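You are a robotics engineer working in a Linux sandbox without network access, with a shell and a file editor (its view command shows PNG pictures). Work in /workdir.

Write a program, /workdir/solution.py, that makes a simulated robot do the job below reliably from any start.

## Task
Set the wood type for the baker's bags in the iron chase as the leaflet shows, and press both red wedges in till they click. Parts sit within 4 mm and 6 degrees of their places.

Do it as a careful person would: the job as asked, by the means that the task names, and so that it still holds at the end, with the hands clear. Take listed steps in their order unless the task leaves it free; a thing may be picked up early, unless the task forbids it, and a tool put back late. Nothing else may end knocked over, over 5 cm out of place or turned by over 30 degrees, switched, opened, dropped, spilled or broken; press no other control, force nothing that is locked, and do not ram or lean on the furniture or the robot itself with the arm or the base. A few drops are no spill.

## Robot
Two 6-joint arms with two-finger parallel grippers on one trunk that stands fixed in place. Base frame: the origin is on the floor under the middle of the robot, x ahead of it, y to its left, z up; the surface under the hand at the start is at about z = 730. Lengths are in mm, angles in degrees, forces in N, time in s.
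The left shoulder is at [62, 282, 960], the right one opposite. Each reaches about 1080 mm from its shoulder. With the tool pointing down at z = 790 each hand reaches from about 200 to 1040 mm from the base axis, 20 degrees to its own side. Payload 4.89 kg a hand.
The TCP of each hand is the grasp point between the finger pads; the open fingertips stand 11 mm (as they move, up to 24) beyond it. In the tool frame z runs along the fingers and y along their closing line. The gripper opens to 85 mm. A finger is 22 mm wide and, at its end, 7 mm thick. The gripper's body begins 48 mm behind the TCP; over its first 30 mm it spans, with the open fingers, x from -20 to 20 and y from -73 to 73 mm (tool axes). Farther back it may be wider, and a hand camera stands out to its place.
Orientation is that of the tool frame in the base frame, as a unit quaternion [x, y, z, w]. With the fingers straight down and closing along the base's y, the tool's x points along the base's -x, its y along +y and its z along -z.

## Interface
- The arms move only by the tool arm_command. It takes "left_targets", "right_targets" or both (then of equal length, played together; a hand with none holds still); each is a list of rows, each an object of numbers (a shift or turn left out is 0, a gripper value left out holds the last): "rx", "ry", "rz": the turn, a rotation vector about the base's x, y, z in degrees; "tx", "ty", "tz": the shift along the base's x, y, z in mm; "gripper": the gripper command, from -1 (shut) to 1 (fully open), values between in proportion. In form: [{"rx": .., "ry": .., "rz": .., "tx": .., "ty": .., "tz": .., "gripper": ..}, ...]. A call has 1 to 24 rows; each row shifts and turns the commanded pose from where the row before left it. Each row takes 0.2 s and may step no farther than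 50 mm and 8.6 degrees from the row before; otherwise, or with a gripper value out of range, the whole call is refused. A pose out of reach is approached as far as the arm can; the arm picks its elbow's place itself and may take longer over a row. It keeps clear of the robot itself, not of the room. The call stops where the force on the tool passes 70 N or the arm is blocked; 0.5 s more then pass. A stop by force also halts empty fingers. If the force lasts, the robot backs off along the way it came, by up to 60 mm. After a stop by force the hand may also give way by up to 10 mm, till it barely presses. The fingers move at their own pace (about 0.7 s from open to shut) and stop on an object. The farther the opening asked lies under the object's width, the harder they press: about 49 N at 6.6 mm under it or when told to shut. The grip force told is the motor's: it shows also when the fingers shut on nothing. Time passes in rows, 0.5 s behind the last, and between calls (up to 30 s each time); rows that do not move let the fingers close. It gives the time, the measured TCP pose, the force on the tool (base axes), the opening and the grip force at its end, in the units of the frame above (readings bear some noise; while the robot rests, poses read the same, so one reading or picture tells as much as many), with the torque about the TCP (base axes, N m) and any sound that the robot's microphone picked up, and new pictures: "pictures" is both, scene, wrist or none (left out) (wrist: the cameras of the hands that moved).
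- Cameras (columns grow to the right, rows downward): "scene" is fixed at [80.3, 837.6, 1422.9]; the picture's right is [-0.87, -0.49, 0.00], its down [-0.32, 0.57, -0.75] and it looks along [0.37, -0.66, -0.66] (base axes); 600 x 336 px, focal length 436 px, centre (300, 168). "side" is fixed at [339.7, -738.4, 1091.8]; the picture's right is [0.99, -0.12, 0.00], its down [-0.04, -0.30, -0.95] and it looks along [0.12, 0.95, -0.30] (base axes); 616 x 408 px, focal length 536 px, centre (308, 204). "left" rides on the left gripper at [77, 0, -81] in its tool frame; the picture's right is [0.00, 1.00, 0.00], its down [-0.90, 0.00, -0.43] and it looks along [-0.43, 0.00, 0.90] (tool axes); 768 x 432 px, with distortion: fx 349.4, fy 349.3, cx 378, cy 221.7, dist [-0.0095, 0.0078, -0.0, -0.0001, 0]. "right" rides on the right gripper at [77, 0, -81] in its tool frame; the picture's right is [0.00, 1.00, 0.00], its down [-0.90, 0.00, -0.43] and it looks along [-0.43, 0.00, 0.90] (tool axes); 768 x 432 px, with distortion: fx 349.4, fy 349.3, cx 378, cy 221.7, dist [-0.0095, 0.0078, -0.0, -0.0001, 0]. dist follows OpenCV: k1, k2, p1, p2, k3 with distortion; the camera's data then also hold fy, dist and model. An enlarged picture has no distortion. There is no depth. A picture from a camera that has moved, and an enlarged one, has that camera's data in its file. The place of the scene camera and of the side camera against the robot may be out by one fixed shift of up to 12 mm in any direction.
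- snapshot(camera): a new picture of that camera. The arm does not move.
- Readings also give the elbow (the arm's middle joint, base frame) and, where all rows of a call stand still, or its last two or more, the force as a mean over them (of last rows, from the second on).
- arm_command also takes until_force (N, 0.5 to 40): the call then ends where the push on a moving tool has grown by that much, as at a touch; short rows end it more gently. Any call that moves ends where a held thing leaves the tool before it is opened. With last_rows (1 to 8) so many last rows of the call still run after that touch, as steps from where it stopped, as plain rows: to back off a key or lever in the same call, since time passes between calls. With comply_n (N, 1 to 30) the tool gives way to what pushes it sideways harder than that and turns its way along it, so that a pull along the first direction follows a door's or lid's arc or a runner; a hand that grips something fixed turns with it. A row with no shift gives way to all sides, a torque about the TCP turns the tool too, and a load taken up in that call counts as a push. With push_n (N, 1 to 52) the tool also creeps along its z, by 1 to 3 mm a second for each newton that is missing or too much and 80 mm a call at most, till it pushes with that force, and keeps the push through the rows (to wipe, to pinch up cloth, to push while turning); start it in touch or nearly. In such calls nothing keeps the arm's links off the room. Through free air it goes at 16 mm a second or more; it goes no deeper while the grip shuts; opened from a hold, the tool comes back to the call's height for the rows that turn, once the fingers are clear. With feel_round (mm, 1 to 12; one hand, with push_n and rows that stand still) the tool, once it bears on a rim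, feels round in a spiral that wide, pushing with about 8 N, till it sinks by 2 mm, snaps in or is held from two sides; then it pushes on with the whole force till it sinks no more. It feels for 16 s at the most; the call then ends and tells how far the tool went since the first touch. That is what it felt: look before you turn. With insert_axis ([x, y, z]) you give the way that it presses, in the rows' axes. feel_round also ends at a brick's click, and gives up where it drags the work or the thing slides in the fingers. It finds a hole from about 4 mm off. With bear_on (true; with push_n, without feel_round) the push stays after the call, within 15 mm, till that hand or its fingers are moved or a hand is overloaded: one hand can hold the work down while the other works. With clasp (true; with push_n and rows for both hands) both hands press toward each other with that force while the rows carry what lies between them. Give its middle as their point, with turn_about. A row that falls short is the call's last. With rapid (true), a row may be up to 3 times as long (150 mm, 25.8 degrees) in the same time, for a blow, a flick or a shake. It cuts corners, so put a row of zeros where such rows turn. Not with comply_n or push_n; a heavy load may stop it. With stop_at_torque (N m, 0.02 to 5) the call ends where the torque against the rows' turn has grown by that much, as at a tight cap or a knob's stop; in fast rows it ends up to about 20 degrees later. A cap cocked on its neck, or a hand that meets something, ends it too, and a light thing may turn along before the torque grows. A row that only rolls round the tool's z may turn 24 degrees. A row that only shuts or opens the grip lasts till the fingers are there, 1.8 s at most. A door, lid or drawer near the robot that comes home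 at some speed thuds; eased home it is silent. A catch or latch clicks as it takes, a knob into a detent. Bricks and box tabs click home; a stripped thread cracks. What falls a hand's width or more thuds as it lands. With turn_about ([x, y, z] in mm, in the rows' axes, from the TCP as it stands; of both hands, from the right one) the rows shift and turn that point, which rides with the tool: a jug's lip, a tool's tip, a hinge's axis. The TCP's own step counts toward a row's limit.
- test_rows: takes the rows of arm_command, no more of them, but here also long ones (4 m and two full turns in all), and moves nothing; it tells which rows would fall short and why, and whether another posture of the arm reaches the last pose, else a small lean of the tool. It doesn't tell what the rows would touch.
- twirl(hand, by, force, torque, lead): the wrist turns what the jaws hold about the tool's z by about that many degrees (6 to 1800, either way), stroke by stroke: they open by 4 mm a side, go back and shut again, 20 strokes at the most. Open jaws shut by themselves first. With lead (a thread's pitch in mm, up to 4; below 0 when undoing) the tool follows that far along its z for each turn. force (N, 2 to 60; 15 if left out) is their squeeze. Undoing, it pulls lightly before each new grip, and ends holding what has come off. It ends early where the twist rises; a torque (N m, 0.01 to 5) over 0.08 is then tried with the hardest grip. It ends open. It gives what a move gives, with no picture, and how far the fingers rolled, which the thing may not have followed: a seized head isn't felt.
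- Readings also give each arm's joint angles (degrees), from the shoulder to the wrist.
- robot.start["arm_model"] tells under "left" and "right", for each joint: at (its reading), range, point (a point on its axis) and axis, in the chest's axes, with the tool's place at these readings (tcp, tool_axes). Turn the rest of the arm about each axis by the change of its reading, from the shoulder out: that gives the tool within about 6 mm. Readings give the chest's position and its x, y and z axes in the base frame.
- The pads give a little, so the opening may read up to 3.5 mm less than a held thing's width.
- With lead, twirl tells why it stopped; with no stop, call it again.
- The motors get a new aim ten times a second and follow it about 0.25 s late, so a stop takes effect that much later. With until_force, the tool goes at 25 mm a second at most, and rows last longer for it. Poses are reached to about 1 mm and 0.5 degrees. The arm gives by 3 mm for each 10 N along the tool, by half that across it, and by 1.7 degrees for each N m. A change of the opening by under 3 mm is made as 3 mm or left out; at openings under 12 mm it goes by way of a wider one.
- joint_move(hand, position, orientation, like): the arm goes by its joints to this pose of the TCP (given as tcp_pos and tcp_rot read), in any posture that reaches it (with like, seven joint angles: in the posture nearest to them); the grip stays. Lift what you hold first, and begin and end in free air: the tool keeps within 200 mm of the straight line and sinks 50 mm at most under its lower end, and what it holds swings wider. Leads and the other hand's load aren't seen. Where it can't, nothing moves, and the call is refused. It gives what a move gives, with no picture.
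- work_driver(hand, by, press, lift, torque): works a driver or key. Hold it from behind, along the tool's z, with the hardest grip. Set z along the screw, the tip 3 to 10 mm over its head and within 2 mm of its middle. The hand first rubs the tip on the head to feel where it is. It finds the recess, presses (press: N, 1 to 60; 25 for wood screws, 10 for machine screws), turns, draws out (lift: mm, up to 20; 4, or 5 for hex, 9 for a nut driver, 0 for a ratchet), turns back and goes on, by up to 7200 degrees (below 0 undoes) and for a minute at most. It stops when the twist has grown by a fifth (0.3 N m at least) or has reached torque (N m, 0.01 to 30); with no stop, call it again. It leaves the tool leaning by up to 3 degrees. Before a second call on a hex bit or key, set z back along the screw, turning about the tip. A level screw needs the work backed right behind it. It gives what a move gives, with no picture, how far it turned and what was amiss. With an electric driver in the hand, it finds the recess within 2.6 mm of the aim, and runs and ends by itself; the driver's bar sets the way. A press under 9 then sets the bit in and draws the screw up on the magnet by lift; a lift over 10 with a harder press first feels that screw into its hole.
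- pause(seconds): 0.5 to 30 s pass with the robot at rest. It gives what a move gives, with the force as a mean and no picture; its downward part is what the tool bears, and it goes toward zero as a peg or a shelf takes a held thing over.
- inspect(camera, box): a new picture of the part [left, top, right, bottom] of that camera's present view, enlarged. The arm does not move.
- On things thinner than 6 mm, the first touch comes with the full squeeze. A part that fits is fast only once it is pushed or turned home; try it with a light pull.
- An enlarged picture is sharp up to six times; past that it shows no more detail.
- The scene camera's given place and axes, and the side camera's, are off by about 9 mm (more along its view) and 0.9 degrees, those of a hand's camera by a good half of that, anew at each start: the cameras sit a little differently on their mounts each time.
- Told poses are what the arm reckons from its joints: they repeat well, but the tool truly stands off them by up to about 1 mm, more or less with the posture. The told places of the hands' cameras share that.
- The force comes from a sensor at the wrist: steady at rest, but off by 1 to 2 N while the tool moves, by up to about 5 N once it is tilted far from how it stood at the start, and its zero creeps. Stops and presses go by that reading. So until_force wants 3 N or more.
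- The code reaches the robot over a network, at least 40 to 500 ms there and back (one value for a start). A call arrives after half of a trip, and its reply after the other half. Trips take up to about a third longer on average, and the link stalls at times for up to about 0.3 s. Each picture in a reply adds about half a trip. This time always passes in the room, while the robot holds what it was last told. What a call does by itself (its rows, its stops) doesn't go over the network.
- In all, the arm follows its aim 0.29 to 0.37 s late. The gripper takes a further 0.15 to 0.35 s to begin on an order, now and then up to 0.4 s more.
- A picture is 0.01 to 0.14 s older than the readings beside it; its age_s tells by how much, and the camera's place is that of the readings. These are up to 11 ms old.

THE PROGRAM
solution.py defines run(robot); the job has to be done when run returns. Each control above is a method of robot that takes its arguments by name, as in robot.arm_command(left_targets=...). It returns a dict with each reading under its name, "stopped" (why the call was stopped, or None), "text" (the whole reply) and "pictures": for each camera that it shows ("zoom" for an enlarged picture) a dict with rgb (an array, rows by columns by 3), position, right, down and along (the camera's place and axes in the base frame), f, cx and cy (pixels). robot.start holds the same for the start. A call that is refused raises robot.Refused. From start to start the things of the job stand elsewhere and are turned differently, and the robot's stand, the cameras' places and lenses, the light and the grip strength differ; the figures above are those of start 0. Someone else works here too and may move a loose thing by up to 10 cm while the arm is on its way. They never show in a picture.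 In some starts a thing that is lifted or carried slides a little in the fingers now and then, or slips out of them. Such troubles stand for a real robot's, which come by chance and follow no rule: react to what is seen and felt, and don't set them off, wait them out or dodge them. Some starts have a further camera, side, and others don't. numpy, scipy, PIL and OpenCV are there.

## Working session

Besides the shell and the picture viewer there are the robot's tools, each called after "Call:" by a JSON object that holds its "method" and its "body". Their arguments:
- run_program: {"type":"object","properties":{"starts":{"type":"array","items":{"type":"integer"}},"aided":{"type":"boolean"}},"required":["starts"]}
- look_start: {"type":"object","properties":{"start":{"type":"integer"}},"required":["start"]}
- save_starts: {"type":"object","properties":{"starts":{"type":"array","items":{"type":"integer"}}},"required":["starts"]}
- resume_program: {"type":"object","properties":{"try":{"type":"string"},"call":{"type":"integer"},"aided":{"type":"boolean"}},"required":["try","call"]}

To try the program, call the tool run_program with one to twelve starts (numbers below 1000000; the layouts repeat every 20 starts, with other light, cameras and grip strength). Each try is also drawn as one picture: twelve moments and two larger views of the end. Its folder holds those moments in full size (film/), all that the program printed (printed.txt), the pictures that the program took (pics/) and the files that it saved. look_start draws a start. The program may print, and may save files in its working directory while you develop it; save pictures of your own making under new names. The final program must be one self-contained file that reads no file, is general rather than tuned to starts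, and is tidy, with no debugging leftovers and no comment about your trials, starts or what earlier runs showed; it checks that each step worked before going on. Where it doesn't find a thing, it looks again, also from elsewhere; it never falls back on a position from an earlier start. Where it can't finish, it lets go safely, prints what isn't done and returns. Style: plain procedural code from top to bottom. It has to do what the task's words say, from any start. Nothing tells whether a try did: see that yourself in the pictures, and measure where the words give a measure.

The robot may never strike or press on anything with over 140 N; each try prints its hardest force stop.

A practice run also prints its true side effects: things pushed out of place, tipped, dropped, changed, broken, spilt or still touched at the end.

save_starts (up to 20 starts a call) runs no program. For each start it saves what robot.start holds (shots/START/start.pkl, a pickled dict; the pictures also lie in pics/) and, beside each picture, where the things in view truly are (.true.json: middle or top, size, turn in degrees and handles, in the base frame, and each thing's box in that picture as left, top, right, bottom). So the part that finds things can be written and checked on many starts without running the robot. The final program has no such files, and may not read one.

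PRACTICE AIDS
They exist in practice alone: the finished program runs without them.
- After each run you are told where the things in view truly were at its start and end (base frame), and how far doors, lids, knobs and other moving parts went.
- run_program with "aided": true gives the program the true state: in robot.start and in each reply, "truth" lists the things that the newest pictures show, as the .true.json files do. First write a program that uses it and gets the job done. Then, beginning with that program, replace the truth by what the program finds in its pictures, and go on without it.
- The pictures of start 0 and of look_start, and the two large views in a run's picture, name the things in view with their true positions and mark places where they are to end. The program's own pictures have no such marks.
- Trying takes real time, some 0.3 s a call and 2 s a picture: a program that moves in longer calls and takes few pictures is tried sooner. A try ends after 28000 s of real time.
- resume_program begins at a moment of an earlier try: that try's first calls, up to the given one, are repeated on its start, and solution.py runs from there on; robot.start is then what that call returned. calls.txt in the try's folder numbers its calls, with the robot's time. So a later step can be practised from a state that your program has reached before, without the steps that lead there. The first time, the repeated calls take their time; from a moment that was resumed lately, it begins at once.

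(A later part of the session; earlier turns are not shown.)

```bash
cd /workdir && sed -n 420,830p out/built.py
```

```text
    """Fits a pose that is likely right already; a fit that reaches for farther edges has to be clearly better."""
    near, far = (fit(views, model, move, spreads, others, reaches) for reaches in ((1.2,), (3, 1.6)))
    return far if far[1] > near[1] + 0.02 else near


def about_middle(model, T, axes):
    """move(x) for shifts along, and turns about, the given axes through the model's middle."""
    pivot = axes.copy()
    pivot[:3, 3] = apply(T, model['middle'])
    rest = inv(pivot) @ T
    return lambda x: pivot @ offset(x) @ rest


def search(views, model, T, axes, grid, others=(), width=1.5):
    """The best pose of a grid of shifts and turns round T (six lists of values), and its score."""
    pivot = axes.copy()
    pivot[:3, 3] = apply(T, model['middle'])
    x = np.array(list(itertools.product(*grid)), float)
    steps = np.tile(np.eye(4), (len(x), 1, 1))
    steps[:, :3, :3], steps[:, :3, 3] = Rotation.from_rotvec(x[:, 3:], degrees=True).as_matrix(), x[:, :3]
    poses = pivot @ steps @ inv(pivot) @ T
    scores = np.mean([edge_scores(view, visible_edges(view, model, T, others), poses, width) for view in views], axis=0)
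    return poses[scores.argmax()], scores.max()


def span(half, step):
    return np.arange(-half, half + step / 2, step)


def fit_lying(views, kind, T, others=(), shift=0, turn=0):
    """Fits a thing that lies level, first searching `shift` and `turn` round the pose given."""
    model = MODELS[kind]
    if shift:
        grid = [span(shift, 2), span(shift, 2), [0], [0], [0], span(turn, min(6, 200 / model['size'].max()))]
        T, _ = search(views, model, T, np.eye(4), grid, others)
    return refit(views, model, about_middle(model, T, np.eye(4)), [10, 10, 0.12, 0.03, 0.03, 10], others)


# ---------------------------------------------------------------- finding things

def letter_template(letter):
    """The block's face at one pixel a millimetre, rows along its y: wood is 1 and ink 0."""
    width, fine = int(WIDTHS[letter]), 8
    face = np.ones((BLOCK_DEPTH * fine, width * fine), np.float32)
    for stroke in glyph(letter):
        cv2.fillConvexPoly(face, np.int32((stroke + (width / 2, BLOCK_DEPTH / 2)) * fine), 0)
    return cv2.GaussianBlur(cv2.resize(face, (width, BLOCK_DEPTH), interpolation=cv2.INTER_AREA), (0, 0), 0.7)


TEMPLATES = {letter: letter_template(letter) for letter in WIDTHS}


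def plan(view, T, xs, ys):
    """The shades on the xy plane of a frame (rows along y), and where the picture shows that plane."""
    x, y = np.meshgrid(xs, ys)
    points = apply(inv(view['pose']) @ T, np.stack([x, y, 0 * x], -1))
    uv = to_pixels(view, points)
    open_to_view = np.ones(view['rgb'].shape[:2], np.uint8)
    model, tool = view['fingers']
    for corners in model['solids']:
        cv2.fillConvexPoly(open_to_view, cv2.convexHull(np.int32(project(view, apply(tool, corners)))), 0)
    return sample(view['shades'], uv), inside(view, uv) & (points[..., 2] > 30) & (sample(open_to_view, uv) > 0)


def is_table(shade):
    return hues(shade) == 0


def disc(radius):
    return cv2.getStructuringElement(cv2.MORPH_ELLIPSE, (2 * radius + 1, 2 * radius + 1))


def read_letter(view, xy, floor, reach=14):
    """Readings (likeness, letter, pose) of a block that lies face up near xy, the likeliest first."""
    best = {}
    for yaw in range(0, 360, 9):
        T = pose((*xy, floor + BLOCK_HEIGHT - 1), 'z', yaw)
        xs, ys = span(reach + 15, 1), span(reach + 21, 1)
        shade, _ = plan(view, T, xs, ys)
        warmth = np.ascontiguousarray(shade.sum(-1))
        for letter, template in TEMPLATES.items():
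            _, likeness, _, (i, j) = cv2.minMaxLoc(cv2.matchTemplate(warmth, template, cv2.TM_CCOEFF_NORMED))
            if likeness > best.get(letter, [0])[0]:
                middle = (xs[i] + (template.shape[1] - 1) / 2, ys[j] + (BLOCK_DEPTH - 1) / 2, 1 - BLOCK_HEIGHT)
                best[letter] = (likeness, letter, T @ pose(middle))
    return sorted(best.values(), key=lambda reading: -reading[0])


def letter_likeness(view, letter, T):
    """How well the picture agrees with that letter's face at that pose, from -1 to 1."""
    template = TEMPLATES[letter]
    xs, ys = (span((n - 1) / 2, 1) for n in template.shape[::-1])
    shade, shown = plan(view, T @ pose((0, 0, BLOCK_HEIGHT - 1)), xs, ys)
    if shown.mean() < 0.7:
        return 0.0
    return float(np.nan_to_num(np.corrcoef(shade.sum(-1)[shown], template[shown])[0, 1]))


def blobs(view, table):
    """The patches in the parts' colours that have table round them."""
    eye = view['pose'][:3, 3]
    xs = span(min(650, round(2 * (eye[2] - table - 12))), 1)
    shade, shown = plan(view, pose((*eye[:2], table + 12)), xs, xs)
    hue, found = np.where(shown, hues(shade), -1), []
    for family in HUES[2:]:
        mask = cv2.medianBlur(np.uint8(hue == HUES.index(family)), 3)
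        mask = cv2.morphologyEx(cv2.morphologyEx(mask, cv2.MORPH_CLOSE, disc(4)), cv2.MORPH_OPEN, disc(3))
        count, labels, stats, _ = cv2.connectedComponentsWithStats(mask)
        for label in np.flatnonzero((200 < stats[:, 4]) & (stats[:, 4] < 7000)):
            left, top, width, height, _ = stats[label]
            window = np.s_[max(top - 16, 0):top + height + 16, max(left - 16, 0):left + width + 16]
            patch = np.uint8(labels[window] == label)
            ring = hue[window][(cv2.dilate(patch, disc(15)) > cv2.dilate(patch, disc(5))) & shown[window]]
            middle, sides, angle = cv2.minAreaRect(np.argwhere(patch)[:, ::-1].astype(np.float32))
            if (ring == 0).sum() > 0.45 * len(ring) and (family != 'strip' or max(sides) > 70):
                found.append(dict(family=family, xy=eye[:2] + xs[0] + middle + (window[1].start, window[0].start),
                                  yaw=angle + 90 * (sides[1] > sides[0]), length=max(sides),
                                  whole=shown[window][cv2.dilate(patch, disc(3)) > 0].all()))
    return found


def identify(view, blob, table):
    """The things in a patch, each with its likeliest kind and pose and with the odds of other kinds."""
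    family, xy, yaw, things = blob['family'], blob['xy'], blob['yaw'], []
    if family != 'block':
        T = pose((*xy, table), 'z', yaw) @ resting_poses(family)[int(family == 'wedge')]
        return [dict(blob, kind=family, pose=T, odds={family: 0})]
    readings = read_letter(view, xy, table, max(14, blob['length'] // 2 - 12))
    for best, letter, T in readings:
        if best > 0.72 and all(norm(T[:2, 3] - thing['xy']) > 23 for thing in things):
            odds = {other: likeness - best for likeness, other, near in readings if norm(near[:2, 3] - T[:2, 3]) < 12}
            things.append(dict(blob, xy=T[:2, 3], kind=letter, pose=T, odds=odds))
    end = blob['length'] / 2 - 20
    for along in (-end, end) if blob['length'] > 72 else (0,):
        T = pose((*xy, table), 'z', yaw + 90) @ pose((0, along, 0))
        if all(norm(T[:2, 3] - thing['xy']) > 30 for thing in things):
            things.append(dict(blob, xy=T[:2, 3], kind='D', pose=T, odds=dict.fromkeys(WIDTHS, -0.1)))
    return things


def skin(kind, step):
    """Points spread evenly over the part, taken from its middle, with their normals and hues."""
    model, patches = MODELS[kind], []
    lines = [(np.arange(n) + 0.5) * size / n - size / 2 for size in model['size'] for n in [round(size / step)]]
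    for axis, side in itertools.product(range(3), (-1, 1)):
        eye = model['middle'] + 1e5 * side * np.eye(3)[axis]
        rays = unit(model['middle'] + box(*lines[:axis], [0], *lines[axis + 1:]) - eye)
        depth, body, material, facing = cast([(model, np.eye(4))], eye, rays)
        met = (body == 0) & (side * facing[:, axis] > 0.7)
        points = eye + rays[met] * depth[met, None] - model['middle']
        patches.append((points, facing[met], hues(SHADES[material[met], 0])))
    return [np.concatenate(column) for column in zip(*patches)]


def evidence(view, bodies, floor):
    """For every second pixel: what a part of each hue would explain better than the bodies do, and their point."""
    seen, eye = hues(view['shades'][::2, ::2]), view['pose'][:3, 3]
    pixels = np.indices(seen.shape)[::-1].reshape(2, -1, 1).transpose(1, 2, 0) * 2
    flat = cv2.undistortPoints((pixels - view['centre']) / view['focal'], np.eye(3), view['dist'])[:, 0]
    rays = unit(np.insert(flat, 2, 1, axis=1)) @ view['pose'][:3, :3].T
    depth, body, material, _ = cast([view['fingers'], *bodies], eye, rays)
    depth = np.minimum(depth, (floor - eye[2]) / np.minimum(rays[:, 2], -0.05))
    explained = hues(SHADES[:, 0])[material] == seen.ravel()
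    gains = ((seen.ravel() == np.arange(len(HUES))[:, None]) * 1.0 - explained) * (body != 0)
    gains = gains.reshape(-1, *seen.shape)
    gains[:, [0, -1]] = gains[:, :, [0, -1]] = 0
    return gains, (eye + rays * depth[:, None]).reshape(*seen.shape, 3)


def locate(views, kind, bodies, floor, centre, radius):
    """The pose of a part that has fallen any way up among the bodies, and the share of it that they don't explain.

    Poses are drawn at random, dropped onto the bodies, rated by the pictures' colours, and the best varied.
    """
    model, random = MODELS[kind], np.random.default_rng(0)
    points, normals, hue = skin(kind, 2.5 if kind == 'wedge' else 4)
    tips = np.vstack([points, model['solids'][0] - model['middle']])
    maps = [(view, *evidence(view, bodies, floor)) for view in views]
    xs = span(radius + 90, 1.5)
    ground = cv2.erode(surface(bodies, np.stack(np.meshgrid(xs, xs), -1) + centre, floor), np.ones((3, 3)))

    def rate(xy, turns):
        backwards = turns.transpose(0, 2, 1)
        world, facing = tips @ backwards + np.insert(xy, 2, 0, axis=1)[:, None], normals @ backwards
        cells = np.clip(np.int32((world[..., :2] - centre - xs[0]) / 1.5 + 0.5), 0, len(xs) - 1)
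        z = (ground[cells[..., 1], cells[..., 0]] - world[..., 2]).max(1)
        world, total = world[:, :len(points)] + z[:, None, None] * (0, 0, 1), 0
        for view, gains, behind in maps:
            u, v = np.clip(np.int32(project(view, world) / 2 + 0.5), 0, np.subtract(gains.shape[:0:-1], 1)).T
            shown = np.maximum((facing * unit(view['pose'][:3, 3] - world)).sum(2), 0)
            total += (shown * gains[hue, v.T, u.T] * (world[..., 2] > behind[v.T, u.T, 2] - 2)).mean(1)
        return 4 * total / len(maps) * (norm(xy - centre, axis=1) < radius), z

    def spins(count, tilt, turn):
        spread = np.where(random.random((count, 1)) < 0.5, (0, 0, turn), (tilt, tilt, turn))
        return Rotation.from_rotvec(random.normal(size=(count, 3)) * spread, degrees=True).as_matrix()

    odd = np.vstack([behind[gains[hue[0]] > 0][:, :2] for _, gains, behind in maps])
    odd = np.vstack([odd[norm(odd - centre, axis=1) < radius], centre])
    rests = np.array([rest[:3, :3] for rest in resting_poses(kind)])
    flips, lean = Rotation.create_group('O' if len(rests) > 1 else 'C4', 'X').as_matrix(), 120 / model['size'].max()
    xy = random.choice(odd, 8000) + random.normal(0, 8, (8000, 2))
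    turns = spins(8000, 7 * lean, 0) @ spins(8000, 0, 360) @ random.choice(rests, 8000)
    for spread in np.geomspace(6, 0.4, 14):
        shares, z = np.hstack([rate(xy[i:i + 500], turns[i:i + 500]) for i in range(0, len(xy), 500)])
        best = np.argsort(-shares)[:100]
        T, share = pose((*xy[best[0]], z[best[0]])), shares[best[0]]
        T[:3, :3] = turns[best[0]]
        varied = spins(1900, lean * spread, lean * spread) @ turns[best].repeat(19, 0)
        varied[::4] = varied[::4] @ random.choice(flips, 475)
        xy = np.vstack([xy[best], xy[best].repeat(19, 0) + random.normal(0, spread, (1900, 2))])
        turns = np.vstack([turns[best], varied])
    return max(twins(kind, T @ pose(-model['middle'])), key=lambda twin: twin[2, 2]), share


def chase_guesses(view, table):
    """Middles and yaws of the patches that may be the chase: pale, of its size, and framed in dark."""
    eye, level = view['pose'][:3, 3], table + PLATE + WALL
    xs = span(min(700, round(2 * (eye[2] - level))), 2)
    shade, shown = plan(view, pose((*eye[:2], level)), xs, xs)
    green = shown & is_table(shade)
    if not green.any():
        return []
    nearby = [cv2.blur(np.float32(image), (151, 151)) for image in (shade[..., 0] * green, green)]
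    pale = np.uint8(shown & ~green & (shade[..., 0] > nearby[0] / (nearby[1] + 1e-3) - 0.07))
    count, labels, stats, _ = cv2.connectedComponentsWithStats(cv2.morphologyEx(pale, cv2.MORPH_OPEN, disc(4)))
    guesses = []
    for label in range(1, count):
        points = np.argwhere(labels == label)[:, ::-1].astype(np.float32) if 2000 < stats[label, 4] < 5500 else None
        if points is not None:
            middle, sides, angle = cv2.minAreaRect(points)
            if 50 < min(sides) and max(sides) < 82:
                guesses.append((eye[:2] + xs[0] + 2 * np.array(middle), angle))
    return guesses


def find_chase(views, table):
    """The chase's pose in the picture that shows it best, or None."""
    best, best_quality = None, 0.55
    for view in views:
        for xy, angle in chase_guesses(view, table):
            for quarter in range(4):
                start = pose((*xy, table + PLATE), 'z', angle + 90 * quarter) @ pose((0, 3, 0))
                start, _ = search([view], MODELS['chase'], start, np.eye(4),
                                  [span(15, 3), span(15, 3), [0], [0], [0], span(4, 2)], width=2.5)
                T, quality = fit([view], MODELS['chase'], about_middle(MODELS['chase'], start, np.eye(4)),
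                                 [10, 10, 5, 0.3, 0.3, 5])
                quality *= min(1, len(visible_edges(view, MODELS['chase'], T)['points']) / 250)
                if quality > best_quality:
                    best, best_quality = pose((*T[:2, 3], table + PLATE), 'z', heading(T[:, 0])), quality
    return best


# ---------------------------------------------------------------- the arms

HANDS = ('left', 'right')
SIDE, OTHER = dict(left=1, right=-1), dict(left='right', right='left')
DOWN = pose(axes='y', angles=180)
HAND_OUTLINE = np.vstack([box((-20, 20), (-65, 65), (-48, -78)), box((70, 100), (-22, 22), (-72, -100)),
                          box((-42, 42), (-42, 42), (-115, -170))])


class GiveUp(Exception):
    """The job can't be finished."""


class Mishap(Exception):
    """A step went wrong; the part has to be looked for and taken anew."""


def expect(condition, trouble):
    if not condition:
        raise Mishap(trouble)


def tool_pose(job, hand):
    T = pose(job['reading'][hand + '_tcp_pos'])
    T[:3, :3] = Rotation.from_quat(job['reading'][hand + '_tcp_rot']).as_matrix()
    return T


def opening(job, hand):
    return job['reading'][hand + '_opening']


def pointing(position, yaw, pitch=0):
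    """The tool's pose; a positive pitch raises the camera's side."""
    return pose(position, 'ZY', (yaw, pitch)) @ DOWN


def raised(T, height):
    return pose((0, 0, height)) @ T


def at_height(T, z):
    return raised(T, z - T[2, 3])


def shoulder(job, hand):
    return np.add(job['reading']['chest position'], job['robot'].start['arm_model'][hand]['point'][0])


def arm_heading(job, hand, T):
    """The heading of the arm's plane when the tool is at T."""
    out = (apply(T, (0, 0, -242)) - shoulder(job, hand))[:2]
    return heading(out) + SIDE[hand] * np.degrees(np.arcsin(133 / max(norm(out), 134)))


def tool_angles(job, hand, T):
    """Yaw, pitch and roll of the tool, the yaw as the wrist gets there without passing its stop."""
    yaw, pitch, roll = Rotation.from_matrix((T @ DOWN)[:3, :3]).as_euler('ZYX', degrees=True)
    middle = arm_heading(job, hand, T)
    return np.array([middle + wrap(yaw - middle), pitch, roll])


def wrist_joints(job, hand, T):
    """The middles of the two wrist joints behind the tool."""
    plane = pose(axes='z', angles=arm_heading(job, hand, T))
    second = apply(T, (0, 0, -242))
    return second - 100 * unit(np.cross(T[:3, 2], plane[:3, 1])) - 133 * -SIDE[hand] * plane[:3, 1], second


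def parking(job, hand):
    return pointing((*shoulder(job, hand)[:2] + (330, 50 * SIDE[hand]), job['table'] + 260), 0)


def reaches(job, hand, T):
    """Whether the arm gets to T, clear of the trunk, of the other hand and of poses that it has fallen short of."""
    first, second = wrist_joints(job, hand, T)
    return (170 < norm(first - shoulder(job, hand)) < 803 and norm((second - shoulder(job, hand))[:2]) > 220
            and abs(tool_angles(job, hand, T)[0] - arm_heading(job, hand, T)) < 166
            and norm(T[:2, 3] - parking(job, OTHER[hand])[:2, 3]) > 230
            and not any(norm(T[:3, 3] - far[:3, 3]) < 60 and T[:3, 0] @ far[:3, 0] > 0.8 for far in job['far'][hand]))


def command(job, hand, rows, **options):
    """Plays rows and tells whether all of them ran; notices clicks, and a part that leaves the fingers."""
    rows = [{key: float(value) for key, value in row.items()} for row in rows]
    job['reading'] = reading = job['robot'].arm_command(**{hand + '_targets': rows}, **options)
    job['clicked'] |= any(sound in str(reading.get('heard')) for sound in ('snap', 'click'))
    held = job['held']
    if held and (opening(job, held['hand']) < held['width'] - 4 or 'left the tool' in str(reading['stopped'])):
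        hand, job['held'] = held['hand'], None
        job['aim'][hand] = tool_pose(job, hand)
        job['stray'] = middle_of(held['kind'], job['aim'][hand] @ inv(held['grip']))[:2]
        set_opening(job, hand, held['width'] + 6)
        raise Mishap(f"the {name(held['kind'])} slipped out of the fingers")
    return not reading['stopped']


def move(job, hand, target, step=45, grip=None, rest=0, picture=False, force=None):
    """Moves the tool in a straight line; tells whether it arrived without a stop.

    `grip` is an opening in mm, `rest` a number of still rows at the end, `force` ends the move at a touch.
    """
    start = job['aim'][hand]
    ends = np.array([np.r_[T[:3, 3], tool_angles(job, hand, T)] for T in (start, target)])
    change = ends[1] - ends[0]
    count = int(max(1, np.ceil(norm(change[:3]) / step), np.ceil(abs(change[3:]).sum() / min(8.3, step))))
    path = [pose(p[:3], 'ZYX', p[3:]) @ DOWN for p in np.linspace(ends[0], ends[1], count + 1)]
    rows = [dict(zip(('tx', 'ty', 'tz', 'rx', 'ry', 'rz'), np.r_[b[:3, 3] - a[:3, 3], difference(b @ inv(a))[3:]]))
            for a, b in zip(path, path[1:])] + [dict(tx=0)] * rest
    if grip is not None:
        rows[0]['gripper'] = min(grip / 42.5 - 1, 1)
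    for first in range(0, len(rows), 24):
        options = dict(until_force=force) if force else {}
        if picture and first + 24 >= len(rows):
            options['pictures'] = 'wrist'
        if not command(job, hand, rows[first:first + 24], **options):
            job['aim'][hand] = tool_pose(job, hand)
            return False
    lag = difference(inv(target) @ tool_pose(job, hand))
    near = norm(lag[:3]) < 3 and norm(lag[3:]) < 2.5
    job['aim'][hand] = target @ offset(lag * (0.25 if near else 1))
    if not near and 'out of reach' in job['reading']['text']:
        job['far'][hand].append(target)
    return near


def shift(job, hand, by, **options):
    return move(job, hand, pose(by) @ job['aim'][hand], **options)


def feel(job, hand, by, force=4, step=1.0):
    """Moves slowly until the tool touches something; tells whether it did."""
    return not shift(job, hand, by, step=step, force=force)


def set_opening(job, hand, width):
    command(job, hand, [dict(gripper=min(width / 42.5 - 1, 1))])


def cruise(job):
    """The height of the TCP between places; it is greater while a fallen part may stand on top of others."""
    return job['table'] + (96 if job['stray'] is None else 146)


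def rise(job, hand, extra=0):
    if job['aim'][hand][2, 3] < cruise(job) + extra - 3:
        return move(job, hand, at_height(job['aim'][hand], cruise(job) + extra), step=22)
    return True


def park(job, hand):
    if norm(job['aim'][hand][:3, 3] - parking(job, hand)[:3, 3]) > 10:
        rise(job, hand, 54)
        move(job, hand, parking(job, hand))


def travel(job, hand, target, **options):
    """Clears the other hand away, lifts this one over the things and takes it to the target.
```

```bash
cd /workdir && sed -n 830,1290p out/built.py
```

```text
    """Clears the other hand away, lifts this one over the things and takes it to the target.

    A hand that leans far is righted first, and leans again only when it is there.
    """
    park(job, OTHER[hand])
    if not rise(job, hand):
        return False
    for T in (job['aim'][hand], target):
        yaw, pitch, _ = tool_angles(job, hand, T)
        if abs(pitch) > 25 and not move(job, hand, pointing(T[:3, 3], yaw)):
            return False
    return move(job, hand, target, **options)


def last_view(job, hand):
    """The hand camera's picture of the last move, or a new one."""
    if hand not in (job['reading'].get('pictures') or {}):
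        command(job, hand, [dict(tx=0)] * 2, pictures='wrist')
    picture = job['reading']['pictures'][hand]
    view = make_view(picture, job['mount'][hand], job['gains'][hand], tool_pose(job, hand), opening(job, hand))
    return dict(view, hand=hand)


def look_from(job, hand, target, **options):
    travel(job, hand, target, rest=2, picture=True, **options)
    return last_view(job, hand)


def viewpoint(job, hand, point, yaw, distance, pitches=(10, 0, 22, -12)):
    """A pose within reach from which the camera sees the point, as near the middle of its picture as can be."""
    home = unit((shoulder(job, hand) - point) * (1, 1, 0))
    for retreat, pitch in itertools.product(range(0, 200, 20), pitches):
        T = pointing((0, 0, 0), yaw, pitch)
        T[:3, 3] = point + home * retreat - apply(T, np.array([77, 0, -81]) + distance * np.array([-0.43, 0, 0.9]))
        if reaches(job, hand, T) and T[2, 3] > cruise(job) - 15:
            return T
    return None


# ---------------------------------------------------------------- knowing the table

MAP_CELL = 4
MAP_X, MAP_Y = np.arange(100, 1300, MAP_CELL), np.arange(-950, 950, MAP_CELL)


def begin(robot):
    job = dict(robot=robot, reading=robot.start, table=730.0, aim={}, mount={}, gains={}, found={},
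               far=dict(left=[], right=[]), chase=None, things=[], set=[], held=None, stray=None, snags=[],
               disturbed=False, checked=None, clicked=False, presses={}, locked=set(), amiss=[])
    for hand in HANDS:
        picture = robot.start['pictures'][hand]
        job['aim'][hand] = tool_pose(job, hand)
        job['gains'][hand] = white_balance(picture)
        lever = picture['position'] - job['aim'][hand][:3, 3]
        job['mount'][hand] = pose([lever @ picture[axis] for axis in ('right', 'down', 'along')])
    return job


def overview(job, variant=0):
    """Pictures of the whole table from high up; each variant takes them from other places."""
    views = []
    dx, dy, yaw = ((0, 0, 0), (-40, -110, -20), (40, 110, 20))[variant % 3]
    for hand in HANDS:
        rise(job, hand, 100)
    for hand in HANDS:
        for x, pitch in ((460, 18), (680, 8)):
            target = pointing((x + dx, (290 + dy) * SIDE[hand], job['table'] + 330), yaw * SIDE[hand], pitch)
            move(job, hand, target, grip=85, rest=2, picture=True)
            views.append(last_view(job, hand))
        park(job, hand)
    return views


def solve_mount(job, hand, sightings):
    """Sets the camera's mount and the chase's place to agree with all sightings; gives the misfit."""
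    def unpack(x):
        return job['mount'][hand] @ offset(x[:6]), pose((*x[6:8], 0)) @ job['chase'] @ pose(axes='z', angles=x[8])

    def errors(x):
        mount, chase = unpack(x)
        return [edge_errors(view, view['told'] @ mount, chase, *rest) for view, *rest in sightings]

    x, spreads = np.zeros(9), np.array([20, 20, 20, 2, 2, 2, 50, 50, 20])
    for loss in ('linear', 'cauchy'):
        x = least_squares(lambda y: np.concatenate(errors(y) + [y / spreads]), x, loss=loss, f_scale=0.5).x
    misfit = max(np.median(abs(left)) for left in errors(x))
    if misfit < 0.6:
        job['mount'][hand], job['chase'] = unpack(x)
    return misfit


def sight_chase(view, near):
    """The chase's edge points as a picture from a camera not yet measured shows them, or None."""
    model = MODELS['chase']
    grid = [span(21, 3), span(21, 3), span(16, 4), [0], [0], span(4, 2)]
    start, _ = search([view], model, near, np.eye(4), grid, width=2.5)
    T, quality = fit([view], model, about_middle(model, start, np.eye(4)), [10, 10, 10, 1.5, 1.5, 5], (), (5, 3, 1.6))
    edges = visible_edges(view, model, T)
    return sighting(view, edges, T, 0.8) if quality > 0.58 and len(edges['points']) > 100 else None


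def reckon_by(job, hand):
    """Each arm reckons places a little differently; this takes the chase and the table as one of them found them."""
    job['chase'] = job['found'][hand]
    job['table'] = job['chase'][2, 3] - PLATE


def measure_camera(job, hand, skew=0):
    """Measures how the camera sits on the hand, by views of the chase from all round and a touch on its floor.

    Views that pass the chase to either side tell a turn of the camera from a turn of the chase.
    """
    sightings, middle = [], job['chase'][:3, 3]
    ahead = arm_heading(job, hand, pointing(middle, 0))
    for turn, distance, aside in ((-150, 205, 0), (-75, 240, 60), (0, 205, 85), (150, 205, 0), (75, 195, -60),
                                  (0, 205, -85)):
        yaw = ahead + turn * (1 - skew)
        target = viewpoint(job, hand, apply(pose(middle, 'z', yaw), (0, aside, 0)), yaw, distance + 100 * skew)
        if target is not None:
            sightings.append(sight_chase(look_from(job, hand, target, grip=85), job['chase']))
    sightings = [seen for seen in sightings if seen]
    if len(sightings) < 5 or solve_mount(job, hand, sightings) >= 0.6:
        return False
    home = unit((shoulder(job, hand) - middle) * (1, 1, 0))
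    over = pointing(job['chase'][:3, 3] + 25 * home + (0, 0, fingertip(0) + 6), ahead)
    if not travel(job, hand, at_height(over, cruise(job)), grip=0):
        return False
    if not move(job, hand, over, step=5, force=5):
        shift(job, hand, (0, 0, 4))
    touched = feel(job, hand, (0, 0, -22))
    floor = tool_pose(job, hand)[2, 3] - fingertip(0)
    rise(job, hand)
    if touched:
        job['chase'] = at_height(job['chase'], floor)
        misfit = solve_mount(job, hand, sightings)
        job['found'][hand] = job['chase']
        reckon_by(job, hand)
    return touched


def in_chase(job, xy, margin=0):
    return (abs(apply(inv(job['chase']), (*xy, job['table']))[:2]) < np.add((OUTER_X, OUTER_Y), margin)).all()


def note_things(job, view):
    """Brings the list of loose things up to date with a picture; a nearer look overrules a farther one."""
    eye = view['pose'][:3, 3]

    def remoteness(xy):
        return norm(np.r_[xy, job['table']] - eye) + norm(xy - eye[:2])

    def is_gone(thing):
        shade, shown = plan(view, pose((*thing['xy'], job['table'] + 12)), span(10, 2), span(10, 2))
        doubtful = thing['range'] > remoteness(thing['xy']) + 60
        return shown.all() and (is_table(shade).mean() > 0.9
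                                or doubtful and (hues(shade) == HUES.index(thing['family'])).mean() < 0.25)

    job['things'] = [thing for thing in job['things'] if not is_gone(thing)]
    for blob in blobs(view, job['table']):
        blob['range'] = remoteness(blob['xy']) + 900 * ~blob['whole']
        if in_chase(job, blob['xy'], 8) or any(
                thing['family'] == blob['family'] and thing['range'] < blob['range'] + 60
                and norm(thing['xy'] - blob['xy']) < (12 if blob['whole'] else 70) for thing in job['things']):
            continue
        new = identify(view, blob, job['table'])
        job['things'] = new + [thing for thing in job['things'] if thing['family'] != blob['family'] or all(
            norm(thing['xy'] - other['xy']) > (22 if thing['whole'] else 70) for other in new)]


def note_part(job, kind, T):
    """Enters a part whose pose is known in the list of loose things, in place of whatever was noted there."""
    for x in span(56, 14) if kind == 'strip' else [0]:
        forget(job, middle_of(kind, T @ pose((x, 0, 0))))
    job['things'].append(dict(family='block' if kind in WIDTHS else kind, xy=middle_of(kind, T)[:2], whole=True,
                              range=0, kind=kind, pose=T, odds={kind: 0.1}))


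def forget(job, xy, radius=18):
    job['things'] = [thing for thing in job['things'] if norm(thing['xy'] - xy[:2]) > radius]


def forme(job, without=None):
    """The chase and the parts set in it, as bodies that hide one another."""
    return [(MODELS['chase'], job['chase'])] + [(MODELS[kind], job['chase'] @ P)
                                               for index, (kind, P) in enumerate(job['set']) if index != without]


def surroundings(job, part=None):
    """The forme and the loose things as bodies, but for the thing whose middle is at `part`."""
    return forme(job) + [(MODELS[thing['kind']], thing['pose']) for thing in job['things']
                         if part is None or norm(thing['xy'] - part[:2]) > 10]


def chart_table(job, views):
    """Lists the loose things, and maps where the table is bare and what stands at its back."""
    job['things'], green = [], np.zeros((len(MAP_Y), len(MAP_X)), np.uint8)
    for view in views:
        view['pose'] = view['told'] @ job['mount'][view['hand']]
        note_things(job, view)
        shade, shown = plan(view, pose((0, 0, job['table'])), MAP_X, MAP_Y)
        green |= shown & is_table(shade) & (shade[..., 2] > 0.1)
    green = cv2.morphologyEx(green, cv2.MORPH_OPEN, disc(1))
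    cv2.fillConvexPoly(green, map_cells(apply(job['chase'], box((-95, 95), (-90, 90), [0]))[[0, 1, 3, 2]]), 1)
    job['top'] = cv2.morphologyEx(green, cv2.MORPH_CLOSE, disc(10))
    tall = np.uint8((job['top'] == 0) & (MAP_X > job['chase'][0, 3]))
    job['tall'] = np.clip(1.9 * MAP_CELL * cv2.distanceTransform(tall, cv2.DIST_L2, 3), 70 * tall, 290)


def map_cells(points):
    cells = np.int32(np.round((np.asarray(points)[..., :2] - (MAP_X[0], MAP_Y[0])) / MAP_CELL))
    return np.clip(cells, 0, (len(MAP_X) - 1, len(MAP_Y) - 1)).astype(np.int32)


def heights(job):
    """A map of how high things stand over the table."""
    low = np.zeros_like(job['tall'])
    for thing in job['things']:
        if thing['family'] == 'strip':
            ends = map_cells(apply(thing['pose'], [(-62, 0, 0), (62, 0, 0)]))
            cv2.line(low, *map(tuple, ends), STRIP_SIDE, 6)
        else:
            cv2.circle(low, tuple(map_cells(thing['xy'])), 7, 28, -1)
    outline = map_cells(apply(job['chase'], box((-92, 92), (-86, 86), [0]))[[0, 1, 3, 2]])
    return np.maximum(cv2.fillConvexPoly(low, outline, PLATE + BLOCK_HEIGHT), job['tall'])


def headroom(job, hand, T, height_map):
    """The least height of the hand and wrist, fingers aside, over what stands under them."""
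    shell = 60 * unit(box((-1, 0, 1), (-1, 0, 1), (-1, 0)))
    first, second = wrist_joints(job, hand, T)
    points = np.vstack([apply(T, HAND_OUTLINE), first + shell, (first + second) / 2 + shell, second + shell])
    cells = map_cells(points)
    return (points[:, 2] - job['table'] - height_map[cells[:, 1], cells[:, 0]]).min()


def free_spots(job, radius):
    """Bare places on the table with `radius` of room, those handiest for both hands first."""
    room = cv2.distanceTransform(np.uint8((job['top'] > 0) & (heights(job) == 0)), cv2.DIST_L2, 3) * MAP_CELL
    rows, columns = np.nonzero(room[::8, ::8] > radius)
    spots = np.column_stack([MAP_X[::8][columns], MAP_Y[::8][rows]])
    return spots[np.argsort(norm((spots - (520, 0)) * (1.5, 1), axis=1))][:60]


# ---------------------------------------------------------------- taking a part and putting it down

def look_at(job, xy, distance=190, turn=0):
    """A close picture of a place on the table, by the hand that is handiest; None if neither gets near."""
    point = np.r_[xy, job['table'] + 12]
    for hand in sorted(HANDS, key=lambda hand: norm(shoulder(job, hand) - point)):
        target = viewpoint(job, hand, point, arm_heading(job, hand, pointing(point, 0)) + turn, distance)
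        if target is not None:
            reckon_by(job, hand)
            return look_from(job, hand, target, grip=85)
    return None


def look_round(job, xy, distance, turns):
    views = [view for view in (look_at(job, xy, distance, turn) for turn in turns) if view is not None]
    expect(views, 'I cannot get a look at the place')
    return views


def examine(job, view, kind, xy):
    """The pose of the part of that kind that rests near xy, or None. A block that has tumbled is seen all round."""
    views, rests = [view], resting_poses(kind)
    if kind in WIDTHS:
        likeness, letter, T = read_letter(view, xy, job['table'])[0]
        T, quality = fit_lying(views, letter, T, (), 2, 6)
        if likeness > 0.72 and quality > 0.7:
            return T if letter == kind else None
        views += look_round(job, xy, 190, (-115, 115))
    grid = [span(10, 2), span(10, 2), [0], [0], [0], span(15, 3 if kind == 'strip' else 6)]
    guesses = [search(views, MODELS[kind], pose((*xy, job['table']), 'z', yaw) @ rest, np.eye(4), grid)
               for rest in rests for yaw in range(0, 360, 30)]
    fits = [fit_lying(views, kind, T) for T, _ in sorted(guesses, key=lambda guess: -guess[1])[:12]]
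    T, quality = max(fits, key=lambda found: found[1])
    if kind in WIDTHS and T[2, 2] > 0.7:
        readings = [read_letter(view, T[:2, 3], job['table'], 4)[0] for view in views]
        quality *= max(readings, key=lambda reading: reading[0])[1] == kind
    return T if quality > 0.62 else None


def find_part(job, kind):
    """Looks closely at the likeliest things until one is the part; looks the table over anew if none is."""
    family = 'block' if kind in WIDTHS else kind
    for variant, doubt in enumerate((0.12, 0.12, 0.25, 2, 2)):
        if variant:
            chart_table(job, overview(job, variant))
        tried = []
        for _ in range(14):
            things = [thing for thing in job['things'] if thing['family'] == family
                      and thing['odds'].get(kind, -1) > -doubt and all(norm(thing['xy'] - xy) > 12 for xy in tried)]
            if not things:
                break
            xy = max(things, key=lambda thing: thing['odds'].get(kind, -1) - 0.05 * (not thing['whole'])
                     - norm(thing['xy'] - (520, 0)) / 2e4)['xy']
            tried.append(xy)
            view = look_at(job, xy)
            if view is None:
                continue
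            note_things(job, view)
            for thing in [thing for thing in job['things'] if thing['family'] == family]:
                if norm(thing['xy'] - xy) < 30:
                    tried.append(thing['xy'])
                    T = examine(job, view, kind, thing['xy'])
                    if T is not None:
                        note_part(job, kind, T)
                        return T
    raise GiveUp(f'I cannot find the {name(kind)}')


def uppermost(across):
    """The direction nearest to straight up that is square to the one given."""
    return unit((0, 0, 1) - across * across[2])


def top_grips(kind, T, axis, depth, aside=0, lean=0):
    """Both grips from above (the tool's pose in the part's frame) that close along an axis, `depth` under the top."""
    up, grips = uppermost(T[:3, axis]), []
    for closing in (T[:3, axis], -T[:3, axis]):
        tips = pose(middle_of(kind, T) + (extent(kind, up @ T[:3, :3]) / 2 - depth) * up)
        tips[:3, :3] = np.column_stack([np.cross(up, closing), closing, -up])
        tool = tips @ pose((aside, 0, 0), 'y', lean) @ pose((0, 0, -fingertip(MODELS[kind]['size'][axis])))
        grips.append(inv(T) @ tool)
    return grips


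def any_grips(kind, T):
    """All grips from above by which the part could be lifted, the surest first.

    Those that lean rate low; they serve for a part that lies too near a shoulder or too far from it.
    """
    model, rated = MODELS[kind], []
    axes = [axis for axis in range(3) if abs(T[2, axis]) < 0.65 and model['size'][axis] < 60]
    asides = span(52.5, 17.5) if kind == 'strip' else span(14, 7)
    for axis, depth, aside, lean in itertools.product(axes, (18, 14, 10, 8, 6, 4), asides, (0, 24, -24)):
        for grip in top_grips(kind, T, axis, depth, aside, lean):
            pad = apply(grip, box(span(10, 2), [0], fingertip(model['size'][axis]) - np.arange(1, 20, 2)))
            area = 4 * (np.insert(pad, 3, 1, axis=1) @ model['planes'][0].T < 0).all(1).sum()
            if area >= 40:
                doubts = 100 * abs(aside / asides[0]) + 100 * abs(T[2, axis]) + depth + 5 * abs(lean)
                rated.append((min(area, 200) - doubts, grip))
    return [grip for _, grip in sorted(rated, key=lambda pair: -pair[0])]


def has_failed(job, tool):
    """Whether a grip at this pose of the tool has been tried in vain."""
    return any(norm(tool[:3, 3] - snag[:3, 3]) < 3 and abs(tool[:3, 1] @ snag[:3, 1]) > 0.9 for snag in job['snags'])


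def fingers_fit(job, kind, T, grip, margin=6):
    """Whether the fingers, opened by `margin` more than the part is wide, have room beside it."""
    half = extent(kind, grip[:3, 1]) / 2
    outline = [(1.5, -1.5), (4.5, -1.5), (margin / 2 + 7.5, -1.5), (margin / 2 + 11.5, 7.5), (margin / 2 + 15, 19)]
    points = apply(T @ grip, [(x, side * (half + out), fingertip(2 * half) - up)
                              for x in span(12, 4) for side in (-1, 1) for out, up in outline])
    ground = surface(surroundings(job, middle_of(kind, T)), points[:, :2], job['table'])
    return (points[:, 2] > ground).all() and not has_failed(job, T @ grip)


def ease(job, hand, T, height_map):
    """How freely the hand stands at T; below zero where it doesn't get there or would touch something."""
    if not (reaches(job, hand, T) and reaches(job, hand, at_height(T, cruise(job)))):
        return -1
    return min(headroom(job, hand, T, height_map) - 6, 20)


def choose_grip(job, grips, poses, height_map):
    """The hand and grip that serve best for a part at all of these poses, or None."""
    best, best_score = None, -np.inf
    for hand, grip in itertools.product(HANDS, grips):
        least = min(ease(job, hand, T @ grip, height_map) for T in poses)
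        score = least - sum(norm(T[:3, 3] - shoulder(job, hand)) for T in poses) / 100
        if least >= 0 and score > best_score:
            best, best_score = (hand, grip), score
    return best


def take(job, hand, kind, T, grip, look=True):
    """Takes the part at T by that grip, after one more look from just above, and lifts it."""
    reckon_by(job, hand)
    width, margin = extent(kind, grip[:3, 1]), 12 if fingers_fit(job, kind, T, grip, 12) else 6
    back = pose(21 * uppermost((T @ grip)[:3, 1]))
    expect(travel(job, hand, at_height(back @ T @ grip, cruise(job)), grip=width + margin)
           and move(job, hand, back @ T @ grip, step=5, force=6, rest=2, picture=look),
           f'the way to the {name(kind)} is blocked')
    if look:
        view = last_view(job, hand)
        seen, quality = fit_lying([view], kind, T, (), 4, 6)
        expect(quality > 0.6 and (T[2, 2] < 0.9 or kind not in WIDTHS or letter_likeness(view, kind, seen) > 0.6),
               f'the {name(kind)} is no longer where it was')
        T = seen
        move(job, hand, back @ T @ grip)
    job['snags'].append(T @ grip)
    expect(move(job, hand, T @ grip, step=3, force=5), f'a finger came down on something at the {name(kind)}')
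    set_opening(job, hand, max(width - 12, 0))
    if abs(opening(job, hand) - width + 1) > (3 if look else 7):
        let_go(job, hand, max(width, opening(job, hand)) + margin)
        raise Mishap(f'the fingers missed the {name(kind)}')
    lag = difference(inv(T @ grip) @ tool_pose(job, hand))
    job['held'] = dict(hand=hand, kind=kind, grip=grip @ offset(lag * (1, 0, 1, 0, 1, 0)), width=opening(job, hand),
                       balked=False)
    job['snags'] = []
    forget(job, middle_of(kind, T), 10)
    rise(job, hand)


def let_go(job, hand, width):
    job['held'] = None
    set_opening(job, hand, width)
    shift(job, hand, (0, 0, 12), step=4)
    rise(job, hand)


def measure_grip(job, view, others=()):
    """Measures how the part really sits in the fingers; tells whether the picture shows it.

    Only its ends tell where a strip sits, and they don't always show, so it is expected to sit as it was taken.
    """
    held = job['held']
    model, tool = MODELS[held['kind']], view['tool']
    T, (along, deep) = tool @ inv(held['grip']), (0.6, 0.5) if held['kind'] == 'strip' else (5, 3)
    best, quality = refit([view], model, about_middle(model, T, tool), [along, 0.5, deep, 0.1, 0.7, 0.5], others)
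    for pitch in (0, -12, 12, -24, 24) if quality < 0.8 else ():
        start = about_middle(model, T, tool)([0, 0, 0, 0, pitch, 0])
        start, _ = search([view], model, start, tool, [span(12, 1), [0], span(6, 1.5), [0], span(6, 3), [0]], others)
        slid, slid_quality = fit([view], model, about_middle(model, start, tool), [5, 0.3, 2, 0.1, 3, 0.2], others)
        if slid_quality - 0.1 > quality:
            best, quality = slid, slid_quality - 0.1
    if quality > 0.5:
        held['grip'] = inv(best) @ tool
    return quality > 0.5


def carry(job, T, height):
    """Carries the held part to `height` over the pose T and gives a picture from there."""
    hand, tool = job['held']['hand'], T @ job['held']['grip']
    expect(travel(job, hand, at_height(tool, max(cruise(job), tool[2, 3] + height)))
           and move(job, hand, raised(tool, height), step=5, force=6, rest=2, picture=True), 'the way is blocked')
    return last_view(job, hand)


def put_down(job, T):
    """Sets the held part on the table at T. Where it lands too soon, another place is tried, but only once."""
    held = job['held']
    measure_grip(job, carry(job, T, 28))
    hand, tool = held['hand'], T @ held['grip']
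    if move(job, hand, raised(tool, 25)) and move(job, hand, raised(tool, 4), step=4, force=5):
        feel(job, hand, (0, 0, -14))
    if tool_pose(job, hand)[2, 3] > tool[2, 3] + 9 and not held['balked']:
        job['top'][tuple(map_cells(T[:2, 3])[::-1])], held['balked'] = 0, True
        raise Mishap('something lies where the part was to go')
    note_part(job, held['kind'], T)
    let_go(job, hand, held['width'] + 12)


def put_back(job):
    """Sets the held part down on a bare place."""
    hand, kind, grip = (job['held'][key] for key in ('hand', 'kind', 'grip'))
    rise(job, hand)
    spot = find_spot(job, hand, kind, nearest_rest(kind, tool_pose(job, hand) @ inv(grip)), grip)
```

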